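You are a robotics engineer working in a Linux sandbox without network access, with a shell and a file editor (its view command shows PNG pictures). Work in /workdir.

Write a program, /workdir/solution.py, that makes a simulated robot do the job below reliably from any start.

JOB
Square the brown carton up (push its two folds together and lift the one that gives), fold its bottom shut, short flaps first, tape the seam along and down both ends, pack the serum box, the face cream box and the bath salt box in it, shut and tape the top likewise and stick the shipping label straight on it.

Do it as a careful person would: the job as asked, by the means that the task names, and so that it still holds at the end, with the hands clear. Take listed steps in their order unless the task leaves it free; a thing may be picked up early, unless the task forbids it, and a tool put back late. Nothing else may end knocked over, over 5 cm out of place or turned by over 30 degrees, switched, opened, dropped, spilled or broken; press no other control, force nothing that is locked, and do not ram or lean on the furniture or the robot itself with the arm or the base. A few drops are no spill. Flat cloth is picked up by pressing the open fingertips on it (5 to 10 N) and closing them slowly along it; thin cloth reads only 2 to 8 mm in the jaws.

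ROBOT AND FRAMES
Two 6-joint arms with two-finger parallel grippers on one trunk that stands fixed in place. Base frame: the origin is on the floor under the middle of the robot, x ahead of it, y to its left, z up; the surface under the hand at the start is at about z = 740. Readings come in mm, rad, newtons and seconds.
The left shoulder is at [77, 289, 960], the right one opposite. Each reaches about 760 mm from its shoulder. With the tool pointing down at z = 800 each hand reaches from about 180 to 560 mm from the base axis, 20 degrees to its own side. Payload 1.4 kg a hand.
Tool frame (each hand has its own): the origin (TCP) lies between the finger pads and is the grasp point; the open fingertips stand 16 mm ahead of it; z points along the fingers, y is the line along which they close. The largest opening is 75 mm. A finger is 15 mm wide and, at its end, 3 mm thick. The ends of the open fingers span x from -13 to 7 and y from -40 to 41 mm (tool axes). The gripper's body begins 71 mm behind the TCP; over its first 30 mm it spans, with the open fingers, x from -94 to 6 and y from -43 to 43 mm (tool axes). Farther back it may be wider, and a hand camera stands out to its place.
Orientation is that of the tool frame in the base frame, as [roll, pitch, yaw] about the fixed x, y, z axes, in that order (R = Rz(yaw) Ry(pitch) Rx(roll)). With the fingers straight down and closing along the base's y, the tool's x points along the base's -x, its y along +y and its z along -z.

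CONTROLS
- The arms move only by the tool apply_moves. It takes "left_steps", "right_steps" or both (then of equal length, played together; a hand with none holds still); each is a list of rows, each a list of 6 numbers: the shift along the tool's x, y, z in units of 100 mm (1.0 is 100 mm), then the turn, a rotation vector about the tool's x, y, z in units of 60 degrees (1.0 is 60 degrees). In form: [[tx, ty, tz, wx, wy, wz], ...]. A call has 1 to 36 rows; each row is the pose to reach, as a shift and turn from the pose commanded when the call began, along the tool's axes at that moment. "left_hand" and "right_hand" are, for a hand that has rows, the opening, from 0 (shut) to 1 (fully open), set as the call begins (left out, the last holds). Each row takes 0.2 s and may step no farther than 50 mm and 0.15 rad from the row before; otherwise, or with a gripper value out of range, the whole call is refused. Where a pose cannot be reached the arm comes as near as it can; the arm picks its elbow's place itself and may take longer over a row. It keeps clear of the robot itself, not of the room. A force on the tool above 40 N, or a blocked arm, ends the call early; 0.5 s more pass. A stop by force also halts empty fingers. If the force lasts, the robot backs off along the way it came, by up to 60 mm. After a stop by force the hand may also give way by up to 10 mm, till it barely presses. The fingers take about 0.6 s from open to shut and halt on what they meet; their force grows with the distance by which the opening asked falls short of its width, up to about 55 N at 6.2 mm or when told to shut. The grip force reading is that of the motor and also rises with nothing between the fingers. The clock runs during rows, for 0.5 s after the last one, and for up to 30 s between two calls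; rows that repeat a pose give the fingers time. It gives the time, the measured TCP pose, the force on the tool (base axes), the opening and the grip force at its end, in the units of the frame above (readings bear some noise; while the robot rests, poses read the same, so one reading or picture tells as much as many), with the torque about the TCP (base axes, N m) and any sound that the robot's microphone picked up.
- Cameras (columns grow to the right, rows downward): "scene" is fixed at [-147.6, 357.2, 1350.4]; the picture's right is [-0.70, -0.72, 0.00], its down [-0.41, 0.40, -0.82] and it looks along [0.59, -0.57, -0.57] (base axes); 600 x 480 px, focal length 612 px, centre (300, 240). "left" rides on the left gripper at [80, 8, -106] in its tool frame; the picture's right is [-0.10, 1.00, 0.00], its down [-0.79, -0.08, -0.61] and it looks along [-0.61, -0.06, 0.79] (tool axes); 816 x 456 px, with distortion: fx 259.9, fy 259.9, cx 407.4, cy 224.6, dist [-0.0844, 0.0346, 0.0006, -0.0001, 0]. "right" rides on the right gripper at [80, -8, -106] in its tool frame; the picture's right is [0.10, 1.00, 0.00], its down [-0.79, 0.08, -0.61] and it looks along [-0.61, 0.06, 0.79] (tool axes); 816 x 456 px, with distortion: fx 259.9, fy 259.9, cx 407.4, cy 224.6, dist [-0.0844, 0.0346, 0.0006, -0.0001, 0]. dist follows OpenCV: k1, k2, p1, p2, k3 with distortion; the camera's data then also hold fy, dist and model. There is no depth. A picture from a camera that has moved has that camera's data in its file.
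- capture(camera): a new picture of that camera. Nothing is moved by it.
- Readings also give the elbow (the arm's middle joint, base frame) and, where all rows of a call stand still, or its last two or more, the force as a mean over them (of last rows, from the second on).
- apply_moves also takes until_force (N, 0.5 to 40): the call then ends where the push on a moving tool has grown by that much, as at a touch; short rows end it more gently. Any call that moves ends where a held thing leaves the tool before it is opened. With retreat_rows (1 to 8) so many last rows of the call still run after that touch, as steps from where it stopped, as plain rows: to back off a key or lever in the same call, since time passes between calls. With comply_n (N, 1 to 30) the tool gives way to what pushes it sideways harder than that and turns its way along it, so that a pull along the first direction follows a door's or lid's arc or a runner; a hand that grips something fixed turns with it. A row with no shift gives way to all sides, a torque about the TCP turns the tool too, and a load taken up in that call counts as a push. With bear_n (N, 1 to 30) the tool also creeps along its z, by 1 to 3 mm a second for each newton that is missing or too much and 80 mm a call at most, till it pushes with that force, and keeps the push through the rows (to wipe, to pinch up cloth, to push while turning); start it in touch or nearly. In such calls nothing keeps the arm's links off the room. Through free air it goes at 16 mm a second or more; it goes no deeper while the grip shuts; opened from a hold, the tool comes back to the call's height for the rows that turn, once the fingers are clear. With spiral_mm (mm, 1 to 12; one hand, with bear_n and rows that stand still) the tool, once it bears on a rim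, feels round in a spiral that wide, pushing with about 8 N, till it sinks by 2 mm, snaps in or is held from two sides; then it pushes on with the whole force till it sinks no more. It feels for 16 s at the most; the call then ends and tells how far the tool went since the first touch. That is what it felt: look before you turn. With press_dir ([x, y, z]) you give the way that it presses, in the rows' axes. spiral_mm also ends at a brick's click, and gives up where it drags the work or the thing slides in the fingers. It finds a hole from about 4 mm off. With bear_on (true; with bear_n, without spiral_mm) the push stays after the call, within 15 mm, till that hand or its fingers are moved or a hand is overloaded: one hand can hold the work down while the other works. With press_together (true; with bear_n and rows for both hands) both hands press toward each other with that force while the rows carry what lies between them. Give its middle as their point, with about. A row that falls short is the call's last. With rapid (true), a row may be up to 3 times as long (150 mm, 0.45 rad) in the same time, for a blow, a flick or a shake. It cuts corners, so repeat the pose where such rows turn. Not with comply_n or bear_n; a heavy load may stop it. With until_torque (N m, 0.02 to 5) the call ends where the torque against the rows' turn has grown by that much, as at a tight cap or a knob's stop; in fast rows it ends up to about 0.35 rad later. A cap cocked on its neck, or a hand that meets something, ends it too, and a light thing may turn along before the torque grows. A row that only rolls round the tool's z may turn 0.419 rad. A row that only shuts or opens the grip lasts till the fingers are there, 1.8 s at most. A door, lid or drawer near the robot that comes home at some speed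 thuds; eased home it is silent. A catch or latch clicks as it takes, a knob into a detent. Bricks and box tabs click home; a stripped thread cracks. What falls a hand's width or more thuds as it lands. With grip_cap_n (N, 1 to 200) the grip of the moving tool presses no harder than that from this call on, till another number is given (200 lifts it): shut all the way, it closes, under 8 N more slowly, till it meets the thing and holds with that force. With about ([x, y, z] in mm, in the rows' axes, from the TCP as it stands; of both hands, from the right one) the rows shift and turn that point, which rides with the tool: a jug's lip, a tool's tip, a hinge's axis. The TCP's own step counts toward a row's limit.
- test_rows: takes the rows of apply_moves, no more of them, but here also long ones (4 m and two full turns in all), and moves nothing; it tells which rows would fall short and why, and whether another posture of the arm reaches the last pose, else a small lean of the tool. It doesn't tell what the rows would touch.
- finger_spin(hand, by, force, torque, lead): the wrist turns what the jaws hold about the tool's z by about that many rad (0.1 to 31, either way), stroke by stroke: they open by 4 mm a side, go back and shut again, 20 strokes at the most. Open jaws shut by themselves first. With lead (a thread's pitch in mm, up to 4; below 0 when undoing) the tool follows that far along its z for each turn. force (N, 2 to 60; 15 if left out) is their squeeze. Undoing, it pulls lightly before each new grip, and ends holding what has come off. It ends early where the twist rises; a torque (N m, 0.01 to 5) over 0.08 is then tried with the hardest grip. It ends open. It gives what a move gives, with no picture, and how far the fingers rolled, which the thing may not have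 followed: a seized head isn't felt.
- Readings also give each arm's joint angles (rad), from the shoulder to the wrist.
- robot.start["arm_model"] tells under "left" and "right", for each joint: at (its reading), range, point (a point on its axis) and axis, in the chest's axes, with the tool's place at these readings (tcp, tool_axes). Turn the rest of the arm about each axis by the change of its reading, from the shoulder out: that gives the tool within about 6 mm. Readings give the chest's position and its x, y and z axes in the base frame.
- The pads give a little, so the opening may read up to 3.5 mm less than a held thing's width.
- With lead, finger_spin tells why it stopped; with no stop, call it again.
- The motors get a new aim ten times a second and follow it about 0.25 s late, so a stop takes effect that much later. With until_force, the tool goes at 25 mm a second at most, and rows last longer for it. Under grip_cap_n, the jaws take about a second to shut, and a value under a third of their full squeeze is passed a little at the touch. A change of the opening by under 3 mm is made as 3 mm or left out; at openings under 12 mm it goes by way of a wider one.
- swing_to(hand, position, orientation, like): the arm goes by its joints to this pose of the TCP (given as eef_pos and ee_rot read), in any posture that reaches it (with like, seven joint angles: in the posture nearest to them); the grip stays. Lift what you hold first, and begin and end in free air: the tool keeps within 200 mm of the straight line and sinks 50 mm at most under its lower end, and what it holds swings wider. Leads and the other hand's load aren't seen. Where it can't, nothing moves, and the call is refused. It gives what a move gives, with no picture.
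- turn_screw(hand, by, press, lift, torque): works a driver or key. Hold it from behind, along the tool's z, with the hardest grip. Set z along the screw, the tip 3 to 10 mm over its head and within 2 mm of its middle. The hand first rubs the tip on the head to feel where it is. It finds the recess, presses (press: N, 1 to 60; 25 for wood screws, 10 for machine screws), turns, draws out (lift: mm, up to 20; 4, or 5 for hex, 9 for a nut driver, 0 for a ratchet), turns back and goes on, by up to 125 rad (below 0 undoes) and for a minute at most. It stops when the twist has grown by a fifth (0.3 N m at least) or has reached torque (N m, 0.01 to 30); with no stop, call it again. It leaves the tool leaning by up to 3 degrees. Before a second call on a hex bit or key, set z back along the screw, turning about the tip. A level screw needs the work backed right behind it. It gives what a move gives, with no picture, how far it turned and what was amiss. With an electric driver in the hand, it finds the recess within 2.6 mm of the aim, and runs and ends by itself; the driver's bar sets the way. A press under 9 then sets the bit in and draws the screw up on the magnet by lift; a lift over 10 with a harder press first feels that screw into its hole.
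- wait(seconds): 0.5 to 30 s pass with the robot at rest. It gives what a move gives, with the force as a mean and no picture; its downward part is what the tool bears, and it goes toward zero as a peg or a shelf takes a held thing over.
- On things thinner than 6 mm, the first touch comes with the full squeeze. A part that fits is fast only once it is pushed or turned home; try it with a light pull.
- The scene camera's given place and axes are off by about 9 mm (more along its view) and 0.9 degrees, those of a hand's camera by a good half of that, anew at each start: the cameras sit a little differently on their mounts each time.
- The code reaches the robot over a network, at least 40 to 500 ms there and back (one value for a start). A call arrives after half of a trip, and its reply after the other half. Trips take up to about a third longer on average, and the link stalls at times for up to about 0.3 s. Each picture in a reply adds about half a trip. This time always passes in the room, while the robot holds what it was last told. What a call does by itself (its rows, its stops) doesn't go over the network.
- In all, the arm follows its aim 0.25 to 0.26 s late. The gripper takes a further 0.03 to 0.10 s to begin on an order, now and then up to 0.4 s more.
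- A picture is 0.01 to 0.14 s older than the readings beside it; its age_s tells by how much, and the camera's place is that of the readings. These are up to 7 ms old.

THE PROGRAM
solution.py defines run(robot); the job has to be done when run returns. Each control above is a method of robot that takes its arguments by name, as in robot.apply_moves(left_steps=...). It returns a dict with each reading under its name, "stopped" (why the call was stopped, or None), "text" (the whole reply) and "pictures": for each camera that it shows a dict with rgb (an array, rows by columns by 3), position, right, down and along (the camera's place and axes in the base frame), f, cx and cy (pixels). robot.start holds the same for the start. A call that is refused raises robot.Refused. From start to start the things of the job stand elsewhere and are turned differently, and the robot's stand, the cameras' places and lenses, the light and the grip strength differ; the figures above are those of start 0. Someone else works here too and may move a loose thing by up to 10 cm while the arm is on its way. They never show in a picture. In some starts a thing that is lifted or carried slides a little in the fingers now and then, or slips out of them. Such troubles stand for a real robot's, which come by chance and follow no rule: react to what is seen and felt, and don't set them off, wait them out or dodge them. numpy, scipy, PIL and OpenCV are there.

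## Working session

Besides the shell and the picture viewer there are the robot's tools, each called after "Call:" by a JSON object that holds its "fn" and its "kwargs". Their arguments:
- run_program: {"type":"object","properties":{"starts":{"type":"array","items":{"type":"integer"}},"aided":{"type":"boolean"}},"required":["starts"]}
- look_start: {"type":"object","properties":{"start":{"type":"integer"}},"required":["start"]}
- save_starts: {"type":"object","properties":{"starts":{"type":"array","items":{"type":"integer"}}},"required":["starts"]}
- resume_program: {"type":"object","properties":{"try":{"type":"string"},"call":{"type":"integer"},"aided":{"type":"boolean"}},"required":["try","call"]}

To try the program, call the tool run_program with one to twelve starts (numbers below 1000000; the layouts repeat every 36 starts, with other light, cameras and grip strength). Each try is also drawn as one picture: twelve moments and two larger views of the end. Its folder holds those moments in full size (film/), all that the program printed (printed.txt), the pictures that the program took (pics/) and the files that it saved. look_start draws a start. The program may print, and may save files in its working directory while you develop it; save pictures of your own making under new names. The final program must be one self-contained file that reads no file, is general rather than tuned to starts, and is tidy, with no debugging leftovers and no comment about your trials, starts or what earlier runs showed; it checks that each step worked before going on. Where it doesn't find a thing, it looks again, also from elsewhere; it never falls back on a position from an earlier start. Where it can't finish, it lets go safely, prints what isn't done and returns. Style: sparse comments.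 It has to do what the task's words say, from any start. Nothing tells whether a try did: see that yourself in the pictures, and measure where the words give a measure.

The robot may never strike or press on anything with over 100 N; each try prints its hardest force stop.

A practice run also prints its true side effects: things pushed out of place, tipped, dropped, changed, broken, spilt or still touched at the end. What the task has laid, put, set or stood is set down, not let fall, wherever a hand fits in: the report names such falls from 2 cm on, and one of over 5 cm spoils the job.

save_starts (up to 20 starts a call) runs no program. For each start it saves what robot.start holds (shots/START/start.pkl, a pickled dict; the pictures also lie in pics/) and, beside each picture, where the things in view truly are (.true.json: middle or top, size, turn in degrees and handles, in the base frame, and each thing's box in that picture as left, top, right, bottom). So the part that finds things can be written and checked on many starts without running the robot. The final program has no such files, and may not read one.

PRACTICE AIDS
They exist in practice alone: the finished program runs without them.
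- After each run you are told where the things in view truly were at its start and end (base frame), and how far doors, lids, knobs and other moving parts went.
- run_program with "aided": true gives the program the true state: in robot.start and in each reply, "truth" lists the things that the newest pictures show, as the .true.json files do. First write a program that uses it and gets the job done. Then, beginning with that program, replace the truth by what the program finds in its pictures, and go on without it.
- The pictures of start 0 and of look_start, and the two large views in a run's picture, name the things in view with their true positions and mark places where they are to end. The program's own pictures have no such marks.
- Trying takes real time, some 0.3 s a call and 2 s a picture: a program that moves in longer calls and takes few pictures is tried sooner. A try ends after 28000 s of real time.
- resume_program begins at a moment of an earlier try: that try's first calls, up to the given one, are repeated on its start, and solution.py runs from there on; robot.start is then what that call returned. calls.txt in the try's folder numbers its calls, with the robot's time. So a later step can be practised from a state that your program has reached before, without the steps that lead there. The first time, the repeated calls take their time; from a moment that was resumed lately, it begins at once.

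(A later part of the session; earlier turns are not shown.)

```bash
cd /workdir; ls; ls lib w src; wc -l lib/*.py
```

```text
lib
pics
runs
shots
solution.py
src
start0
w
lib:
__pycache__
a_geom.py
b_motion.py
c_flaps.py
d_tape.py
dev.py
e_look.py
f_turn.py
g_pack.py

src:
__pycache__
base.py
cam0.py
motion0.py
plan0.py
skills0.py
skills1.py

w:
__pycache__
a.png
b.png
ba.pkl
ba.py
c.png
cal19.py
crop.py
dry.py
edgefit0.py
edges0.py
exp_cal.py
fg.py
fit.pkl
fit_left.pkl
fit_right.pkl
fiterr.py
fiterr2.py
fiterr3.py
flip1.py
flip2.py
gunreach.py
gunreach2.py
handv.py
kin0.py
last.sh
lay.py
mask_left.png
mask_right.png
mont.py
mount.py
place1.py
sfm.pkl
sfm.py
sq.py
stiff.py
stiff2.py
stiff3.py
t_kin.py
tab.py
tab2.py
truecams.pkl
  193 lib/a_geom.py
  221 lib/b_motion.py
  214 lib/c_flaps.py
  104 lib/d_tape.py
   81 lib/dev.py
   17 lib/e_look.py
   82 lib/f_turn.py
  122 lib/g_pack.py
 1034 total
```

```bash
cd /workdir; cat lib/a_geom.py lib/b_motion.py
```

```text
import itertools

import cv2
import numpy as np
from scipy.optimize import least_squares
from scipy.spatial.transform import Rotation

HANDS = ("left", "right")
OTHER = {"left": "right", "right": "left"}
SIDE = {"left": 1.0, "right": -1.0}
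X, Y, Z = np.eye(3)
TABLE = 740.0


# ---------------------------------------------------------------- geometry

def unit(v):
    v = np.asarray(v, float)
    return v / np.linalg.norm(v, axis=-1, keepdims=True)


def dot(a, b):
    return (a * b).sum(-1)


def rot(axis, deg):
    v = unit(axis) * np.radians(np.asarray(deg, float))[..., None]
    return Rotation.from_rotvec(v.reshape(-1, 3)).as_matrix().reshape(v.shape[:-1] + (3, 3))


def rotvec(R):
    return Rotation.from_matrix(R.reshape(-1, 3, 3)).as_rotvec().reshape(R.shape[:-1])


def pose(p=(0, 0, 0), R=np.eye(3)):
    p, R = np.asarray(p, float), np.asarray(R, float)
    T = np.zeros(np.broadcast_shapes(p.shape[:-1], R.shape[:-2]) + (4, 4))
    T[..., :3, :3], T[..., :3, 3], T[..., 3, 3] = R, p, 1.0
    return T


def inv(T):
    return np.linalg.inv(T)


def put(T, pts):
    return np.asarray(pts, float) @ T[:3, :3].T + T[:3, 3]


def spun(R, v):
    return (R[..., :3, :3] @ np.asarray(v, float)[..., None])[..., 0]


def frame(z, x):
    """Axes with the given z, and x as near to the given one as can be."""
    z = unit(z)
    x = unit(x - z * dot(np.asarray(x, float), z)[..., None])
    z = np.broadcast_to(z, x.shape)
    return np.stack([x, np.cross(z, x), z], -1)


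def heading(deg):
    a = np.radians(deg)
    return np.stack([np.cos(a), np.sin(a), 0.0 * a], -1)


def bearing(v):
    return float(np.degrees(np.arctan2(v[1], v[0])))


def wrap(deg, period=360.0):
    return (deg + period / 2) % period - period / 2


def shifted(T, d):
    return pose(T[..., :3, 3] + d, T[..., :3, :3])


def blend(A, B, s):
    R = A[:3, :3] @ Rotation.from_rotvec(s * rotvec(A[:3, :3].T @ B[:3, :3])).as_matrix()
    return pose(A[:3, 3] + s * (B[:3, 3] - A[:3, 3]), R)


def apart(A, B):
    """Distance and angle between poses."""
    cos = ((A[..., :3, :3] * B[..., :3, :3]).sum((-1, -2)) - 1) / 2
    return np.linalg.norm(B[..., :3, 3] - A[..., :3, 3], axis=-1), np.arccos(np.clip(cos, -1, 1))


def orientations(axis, upto, step=12, rolls=20):
    """Tool orientations whose fingers lie within upto degrees of axis."""
    F = frame(axis, np.array([-1.0, 0.013, -0.7]))
    zs = [F[:, 2]]
    for t in np.radians(np.arange(step, upto + 1, step)):
        a = np.linspace(0, 2 * np.pi, max(4, int(2 * np.pi * np.sin(t) / np.radians(step))), endpoint=False)
        zs += list(np.c_[np.sin(t) * np.cos(a), np.sin(t) * np.sin(a), np.full(len(a), np.cos(t))] @ F.T)
    return (frame(np.array(zs), F[:, 0] + 0.01)[:, None] @ rot(Z, np.arange(0, 360, rolls))).reshape(-1, 3, 3)


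# ---------------------------------------------------------------- the arm

Q_LO = np.array([-2.583, -1.536, 0.035, -1.536, 0.035, -2.059])
Q_HI = np.array([3.019, 2.059, 3.054, 1.536, 3.107, 2.059])
UPPER, FORE, FORE_BEND = 264.0, float(np.hypot(245.0, 60.0)), float(np.arctan2(60.0, 245.0))
WRIST, HAND_LEN, HAND_OFF = 74.0, 166.3, 44.0
TIP = np.array([1.0, 0.0, 16.0])
TIP_CORNERS = np.array([[x, y, 16.0] for x in (7, -5) for y in (2, -2)])


def root(hand):
    return np.array([60.0, 300.0 * SIDE[hand], 960.0])


def links(hand, q):
    """Points on the six joint axes, the axes, and the tool's pose."""
    s = SIDE[hand]
    q1, q2, q3, q4, q5, q6 = (np.asarray(q)[..., i, None] for i in range(6))
    e = np.cos(q1) * X - s * np.sin(q1) * Y
    n = np.cos(q1) * Y + s * np.sin(q1) * X
    along = lambda a: np.sin(a) * e + np.cos(a) * Z
    shoulder = root(hand) + 20.0 * e
    elbow = shoulder + UPPER * along(q2)
    wrist = elbow + FORE * along(q2 + q3 - FORE_BEND)
    d = along(q2 + q3 + q4)
    centre = wrist + WRIST * d
    b = s * (q5 - np.pi / 2)
    z, y0 = np.cos(b) * d + np.sin(b) * n, np.cos(b) * n - np.sin(b) * d
    k = np.cross(n, d)
    x = np.cos(q6) * k - s * np.sin(q6) * y0
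    T = pose(centre + HAND_LEN * z + HAND_OFF * x, np.stack([x, np.cross(z, x), z], -1))
    points = np.stack([root(hand) + 0 * e, shoulder, elbow, wrist, centre, centre], -2)
    return points, np.stack([-s * Z + 0 * e, n, n, n, -s * k, -s * z], -2), T


def fk(hand, q):
    return links(hand, q)[2]


def ik(hand, T):
    """Joint angles for a tool pose, and the reach to spare in units of 100 mm."""
    s = SIDE[hand]
    x, z = T[..., :3, 0], T[..., :3, 2]
    v = T[..., :3, 3] - HAND_LEN * z - HAND_OFF * x - root(hand)
    yaw = np.arctan2(v[..., 1], v[..., 0])
    e, n = heading(np.degrees(yaw)), heading(np.degrees(yaw) + 90)
    b = np.arcsin(np.clip(dot(z, n), -1, 1))
    a4 = np.arctan2(dot(z, e), z[..., 2]) % (2 * np.pi)
    d = np.sin(a4)[..., None] * e + np.cos(a4)[..., None] * Z
    r, h = dot(v, e) - 20.0 - WRIST * np.sin(a4), v[..., 2] - WRIST * np.cos(a4)
    reach = np.hypot(r, h)
    bend = np.arccos(np.clip((reach ** 2 - UPPER ** 2 - FORE ** 2) / (2 * UPPER * FORE), -1, 1))
    q2 = np.arctan2(r, h) - np.arctan2(FORE * np.sin(bend), UPPER + FORE * np.cos(bend))
    q3 = bend + FORE_BEND
    y0 = np.cos(b)[..., None] * n - np.sin(b)[..., None] * d
    roll = np.arctan2(dot(x, y0), dot(x, np.cross(y0, z)))
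    return np.stack([-s * yaw, q2, q3, a4 - q2 - q3, np.pi / 2 + s * b, -s * roll], -1), (UPPER + FORE - 4.0 - reach) / 100.0


def hand_balls(opening):
    """Spheres (x, y, z, radius) round the hand in its tool frame; the first four are the fingertips."""
    finger = [(7, 2, 16), (-5, 2, 16), (7, 6, -10), (-22, 6, -10), (8, 15, -32), (-42, 15, -28), (-66, 20, -39),
              (-92, 24, -45), (8, 25, -60), (-42, 25, -60), (-92, 24, -65)]
    balls = [(x, s * (opening / 2 + y), z, 0) for x, y, z in finger for s in (-1, 1)]
    balls += [(x, y, -85, 15) for x in (-8, -44, -80) for y in (-32, 0, 32)]
    balls += [(-44, 0, -120, 36), (-44, 0, -166, 46), (85, 0, -122, 24), (50, 0, -125, 9), (20, 0, -125, 9)]
    return np.array(balls, float)


def box(p, R, half):
    return pose(p, R), np.asarray(half, float)


def box_gap(balls, T, half):
    d = np.abs((balls[..., :3] - T[:3, 3].astype(np.float32)) @ T[:3, :3].astype(np.float32)) - half.astype(np.float32)
    out = np.maximum(d, 0)
    return np.sqrt(np.einsum("...i,...i", out, out)) + np.minimum(np.maximum(np.maximum(d[..., 0], d[..., 1]), d[..., 2]), 0) - balls[..., 3]


def clearance(balls, boxes):
    gap = np.full(balls.shape[:-2], 200.0)
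    for T, half in boxes:
        gap = np.minimum(gap, box_gap(balls, T, half).min(-1))
    return gap


def ball_gap(A, B):
    a, b = A[..., :3] - np.float32([400, 0, 900]), B[..., :3] - np.float32([400, 0, 900])
    d2 = dot(a, a)[..., :, None] + dot(b, b)[..., None, :] - 2 * a @ np.swapaxes(b, -1, -2)
    return (np.sqrt(np.maximum(d2, 0)) - A[..., :, None, 3] - B[..., None, :, 3]).min((-1, -2))


TRUNK = [box([0, 0, 700], np.eye(3), [135, 360, 200])] + [box([60, y, 950], np.eye(3), [60, 60, 60]) for y in (-300, 300)]
TOP = [box([600, 0, TABLE - 50], np.eye(3), [450, 1200, 50])]
from a_geom import *


# ---------------------------------------------------------------- moving

STIFFNESS = np.array([80.0, 80, 80, 10, 10, 10])
STICTION = np.array([.005, .012, .011, .010, .008, .007])
NO_FORCE = np.zeros(3)


class Failed(Exception):
    pass


class Stopped(Failed):
    pass


class Arm:
    """One arm: its calibration, what it was told, and what it holds."""

    def __init__(self, hand):
        self.hand = hand
        self.base, self.offset, self.mount = np.eye(4), np.zeros(6), np.eye(4)
        self.q = self.read = self.command = self.aim = None
        self.opening = self.width = 75.0
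        self.push, self.play = NO_FORCE, np.zeros(6)
        self.release()

    lever = NO_FORCE

    def hold(self, balls, weight=0.0, centre=NO_FORCE, lever=NO_FORCE):
        self.held, self.weight, self.centre, self.lever = balls, weight, centre, lever

    def release(self):
        self.hold(np.zeros((0, 4)))

    def tool(self, q):
        return self.base @ fk(self.hand, q + self.offset)

    @property
    def at(self):
        return self.tool(self.q)

    @property
    def goal(self):
        return self.tool(self.aim)

    def solve(self, T):
        """Joint readings for a true tool pose, and their least distance to a limit."""
        q, spare = ik(self.hand, inv(self.base) @ T)
        q = q - self.offset
        return q, np.minimum(np.minimum(q - Q_LO, Q_HI - q).min(-1), 3 * spare)

    def balls(self, q, opening=None, held=True):
        """Spheres round the hand, what it holds and, last of all, five along the forearm."""
        points, _, T = links(self.hand, q + self.offset)
        B = hand_balls(self.width if opening is None else opening)
        B = np.r_[B, self.held] if held else B
        k = np.linspace(0, 1, 5)[:, None]
        P = np.concatenate([B[:, :3] @ np.swapaxes(T[..., :3, :3], -1, -2) + T[..., None, :3, 3],
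                            points[..., 3:4, :] * (1 - k) + points[..., 2:3, :] * k], -2)
        radii = np.broadcast_to(np.r_[B[:, 3], 46, 38, 38, 45, 55][:, None], P.shape[:-1] + (1,))
        return np.concatenate([put(self.base, P), radii], -1).astype(np.float32)

    def lag(self, q, force):
        """How far the soft joints give under a force of the tool and the weight that it carries."""
        points, axes, T = links(self.hand, q)
        torque = np.cross(axes, (put(T, self.lever) - points) / 1000) @ force
        return (torque + self.weight * np.cross(axes, (put(T, self.centre) - points) / 1000)[:, 2]) / STIFFNESS

    def order(self, q, force):
        self.play = np.clip(self.play + 1.5 * (q - self.aim), -STICTION, STICTION)
        self.aim, self.push = q, force
        return fk(self.hand, np.clip(q + self.play + self.lag(q, force), Q_LO + .01, Q_HI - .01))

    def exerted(self):
        """The force of the tool, by how far the joints trail their command."""
        idle = self.lag(self.q, NO_FORCE)
        J = np.array([self.lag(self.q, e) - idle for e in np.eye(3)]).T
        return np.linalg.lstsq(J, ik(self.hand, self.command)[0] - self.q - self.play - idle, rcond=None)[0]


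class Mover:
    heard = ""

    def __init__(self, robot):
        self.robot = robot
        self.arms = {h: Arm(h) for h in HANDS}
        self.left, self.right = self.arms["left"], self.arms["right"]
        self.rng = np.random.default_rng(0)
        self.note(robot.start)
        for arm in self.arms.values():
            arm.command, arm.aim = arm.read, arm.q

    def note(self, reply):
        for h, arm in self.arms.items():
            if h + "_eef_pos" in reply:
                arm.read = pose(reply[h + "_eef_pos"], Rotation.from_euler("xyz", reply[h + "_ee_rot"]).as_matrix())
                arm.q, arm.opening = np.delete(reply[h + "_joint angles"], 2), reply[h + "_opening"]
        return reply

    def call(self, name, **args):
        return self.note(getattr(self.robot, name)(**args))

    def play(self, paths, grips=None, hold=0, fast=False, **options):
        """Runs lists of (joint readings, force) as rows."""
        grips = grips or {}
        paths = {h: paths.get(h) or [(self.arms[h].aim, self.arms[h].push)] for h in {*paths, *grips}}
        count = max(map(len, paths.values())) + hold
        raw = {h: [self.arms[h].command] + [self.arms[h].order(*p[min(i, len(p) - 1)]) for i in range(count)]
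               for h, p in paths.items()}
        limit = np.array([49.0, 0.148]) * (3 if fast else 1)
        rows = {h: [] for h in raw}
        for i in range(count):
            parts = int(max(np.max(apart(p[i], p[i + 1]) / limit) for p in raw.values())) + 1
            for h, p in raw.items():
                rows[h] += [blend(p[i], p[i + 1], (j + 1) / parts) for j in range(parts)]
        if fast:
            options["rapid"] = True
        for first in range(0, len(next(iter(rows.values()))), 36):
            args = dict(options)
            for h, p in rows.items():
                arm, part = self.arms[h], p[first:first + 36]
                D = inv(arm.command) @ np.array(part)
                args[h + "_steps"] = np.c_[D[:, :3, 3] / 100, rotvec(D[:, :3, :3]) / (np.pi / 3)].tolist()
                arm.command = part[-1]
                if h in grips and not first:
                    args[h + "_hand"], arm.width = grips[h] / 75.0, grips[h]
            reply = self.call("apply_moves", **args)
            if reply["stopped"] or "out of reach" in reply["text"]:
                for h in rows:
                    self.settle(self.arms[h])
                raise Stopped(reply["stopped"] or "a pose is out of reach")
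            self.heard += "".join(line for line in reply["text"].splitlines() if line.startswith("heard"))

    def settle(self, arm):
        """After a call that was cut short, sets the arm's command to where it stands."""
        arm.command, arm.aim, arm.push, arm.play = arm.read, arm.q, NO_FORCE, np.zeros(6)
        try:
            self.call("swing_to", hand=arm.hand, position=arm.read[:3, 3].tolist(), like=np.insert(arm.q, 2, 0.0).tolist(),
                      orientation=Rotation.from_matrix(arm.read[:3, :3]).as_euler("xyz").tolist())
        except self.robot.Refused:
            pass

    def go(self, mm=35.0, rad=0.12, rows=1, grips=None, hold=0, options=None, **goals):
        """Straight moves, in step for both hands, through lists of poses or of (pose, force)."""
        legs = {}
        for h, G in goals.items():
            G = [g if isinstance(g, tuple) else (g, NO_FORCE) for g in (G if isinstance(G, list) else [G])]
            legs[h] = [(self.arms[h].goal, self.arms[h].push)] + G
        paths = {h: [] for h in legs}
        for i in range(max(map(len, legs.values()), default=1) - 1):
            moving = {h: L[i:i + 2] for h, L in legs.items() if i + 1 < len(L)}
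            n = max([rows] + [int(np.ceil(np.max(apart(a[0], b[0]) / np.array([mm, rad])))) for a, b in moving.values()])
            for h, ((A, f), (B, g)) in moving.items():
                for s in np.arange(1, n + 1) / n:
                    paths[h].append((self.arms[h].solve(blend(A, B, s))[0], f + (g - f) * s))
        self.play(paths, grips, hold, **(options or {}))

    def curve(self, arm, goal, boxes, other, opening, margin=25.0):
        """A joint-space curve to goal that keeps off the boxes and the other arm, and how badly it fails to."""
        s = np.linspace(0, 1, 25)[:, None]
        line, bows = arm.aim + s * (goal - arm.aim), np.c_[3 * s * (1 - s) ** 2, 3 * s * s * (1 - s)]

        def gaps(Q):
            B = arm.balls(Q, opening)
            gap = np.minimum(clearance(B, boxes), clearance(B[..., :-3, :], TRUNK))
            return B, gap if other is None else np.minimum(gap, ball_gap(B, other) - 12)

        ends, end_gaps = gaps(line[[0, -1]])

        def cost(bend):
            Q = np.clip(line + bows @ bend, np.minimum(Q_LO + .05, line), np.maximum(Q_HI - .05, line))
            Q[..., 2] = np.maximum(Q[..., 2], np.minimum(0.55, line[:, 2]))
            B, gap = gaps(Q)
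            away = [np.linalg.norm(B[..., ::6, :3] - e[::6, :3], axis=-1).min(-1) for e in ends]
            need = np.minimum(margin, np.minimum(end_gaps[0] + 0.15 * away[0], end_gaps[1] + 0.15 * away[1]) - 2)
            T = fk(arm.hand, Q)
            mm, rad = apart(T[..., 1:, :, :], T[..., :-1, :, :])
            short = np.maximum(need - gap, 0)
            return np.maximum(mm / 45, rad / 0.14).sum(-1) + short.sum(-1) + 2 * short.max(-1), short.max(-1), Q

        best = [c[0] for c in cost(np.zeros((1, 2, 6)))]
        for attempt in range(4):
            if best[1] < 4 + 2 * attempt:
                break
            mean, spread = np.zeros((2, 6)), np.full((2, 6), 0.3 + 0.15 * attempt)
            for _ in range(7):
                bend = mean + spread * self.rng.standard_normal((40, 2, 6))
                bend[0] = mean
                total, short, Q = cost(bend)
                elite = np.argsort(total)[:6]
                mean, spread = bend[elite].mean(0), 0.5 * spread + 0.4 * bend[elite].std(0)
                if total[elite[0]] < best[0]:
                    best = [total[elite[0]], short[elite[0]], Q[elite[0]]]
        return best[2], best[1]

    def travel(self, boxes, grips=None, speed=1.0, **goals):
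        """Free moves round the obstacles, of both hands at once where they can pass each other."""
        grips = grips or {}
        wide = {h: max(arm.width, grips.get(h, 0)) for h, arm in self.arms.items()}
        goal = {h: self.arms[h].solve(T)[0] for h, T in goals.items()}
        shape = lambda h, q: self.arms[h].balls(q, wide[h])
        if len(goal) == 2:
            plan = {h: self.curve(self.arms[h], goal[h], boxes, None, wide[h]) for h in HANDS}
            gap = ball_gap(*(shape(h, plan[h][0]) for h in HANDS))
            if gap.min() < min(35, gap[0] - 2, gap[-1] - 2):
                first = max(HANDS, key=lambda h: ball_gap(shape(h, plan[h][0]), shape(OTHER[h], self.arms[OTHER[h]].aim)).min())
                for h in (first, OTHER[first]):
                    self.travel(boxes, {k: v for k, v in grips.items() if k == h}, speed, **{h: goals[h]})
                return
        else:
            plan = {h: self.curve(self.arms[h], goal[h], boxes, shape(OTHER[h], self.arms[OTHER[h]].aim), wide[h]) for h in goal}
        if max(short for _, short in plan.values()) > 18:
            raise Failed("no free way for the arm")
        steps = [apart(T[1:], T[:-1]) for T in (fk(h, Q) for h, (Q, _) in plan.items())]
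        time = np.r_[0, np.cumsum(np.max([np.maximum(mm / 45, rad / 0.135) for mm, rad in steps], 0) / speed + 1e-6)]
        when = np.linspace(0, time[-1], int(time[-1]) + 2)[1:]
        paths = {h: [(q, NO_FORCE) for q in np.array([np.interp(when, time, c) for c in Q.T]).T] for h, (Q, _) in plan.items()}
        self.play(paths, grips, fast=speed > 1)
```

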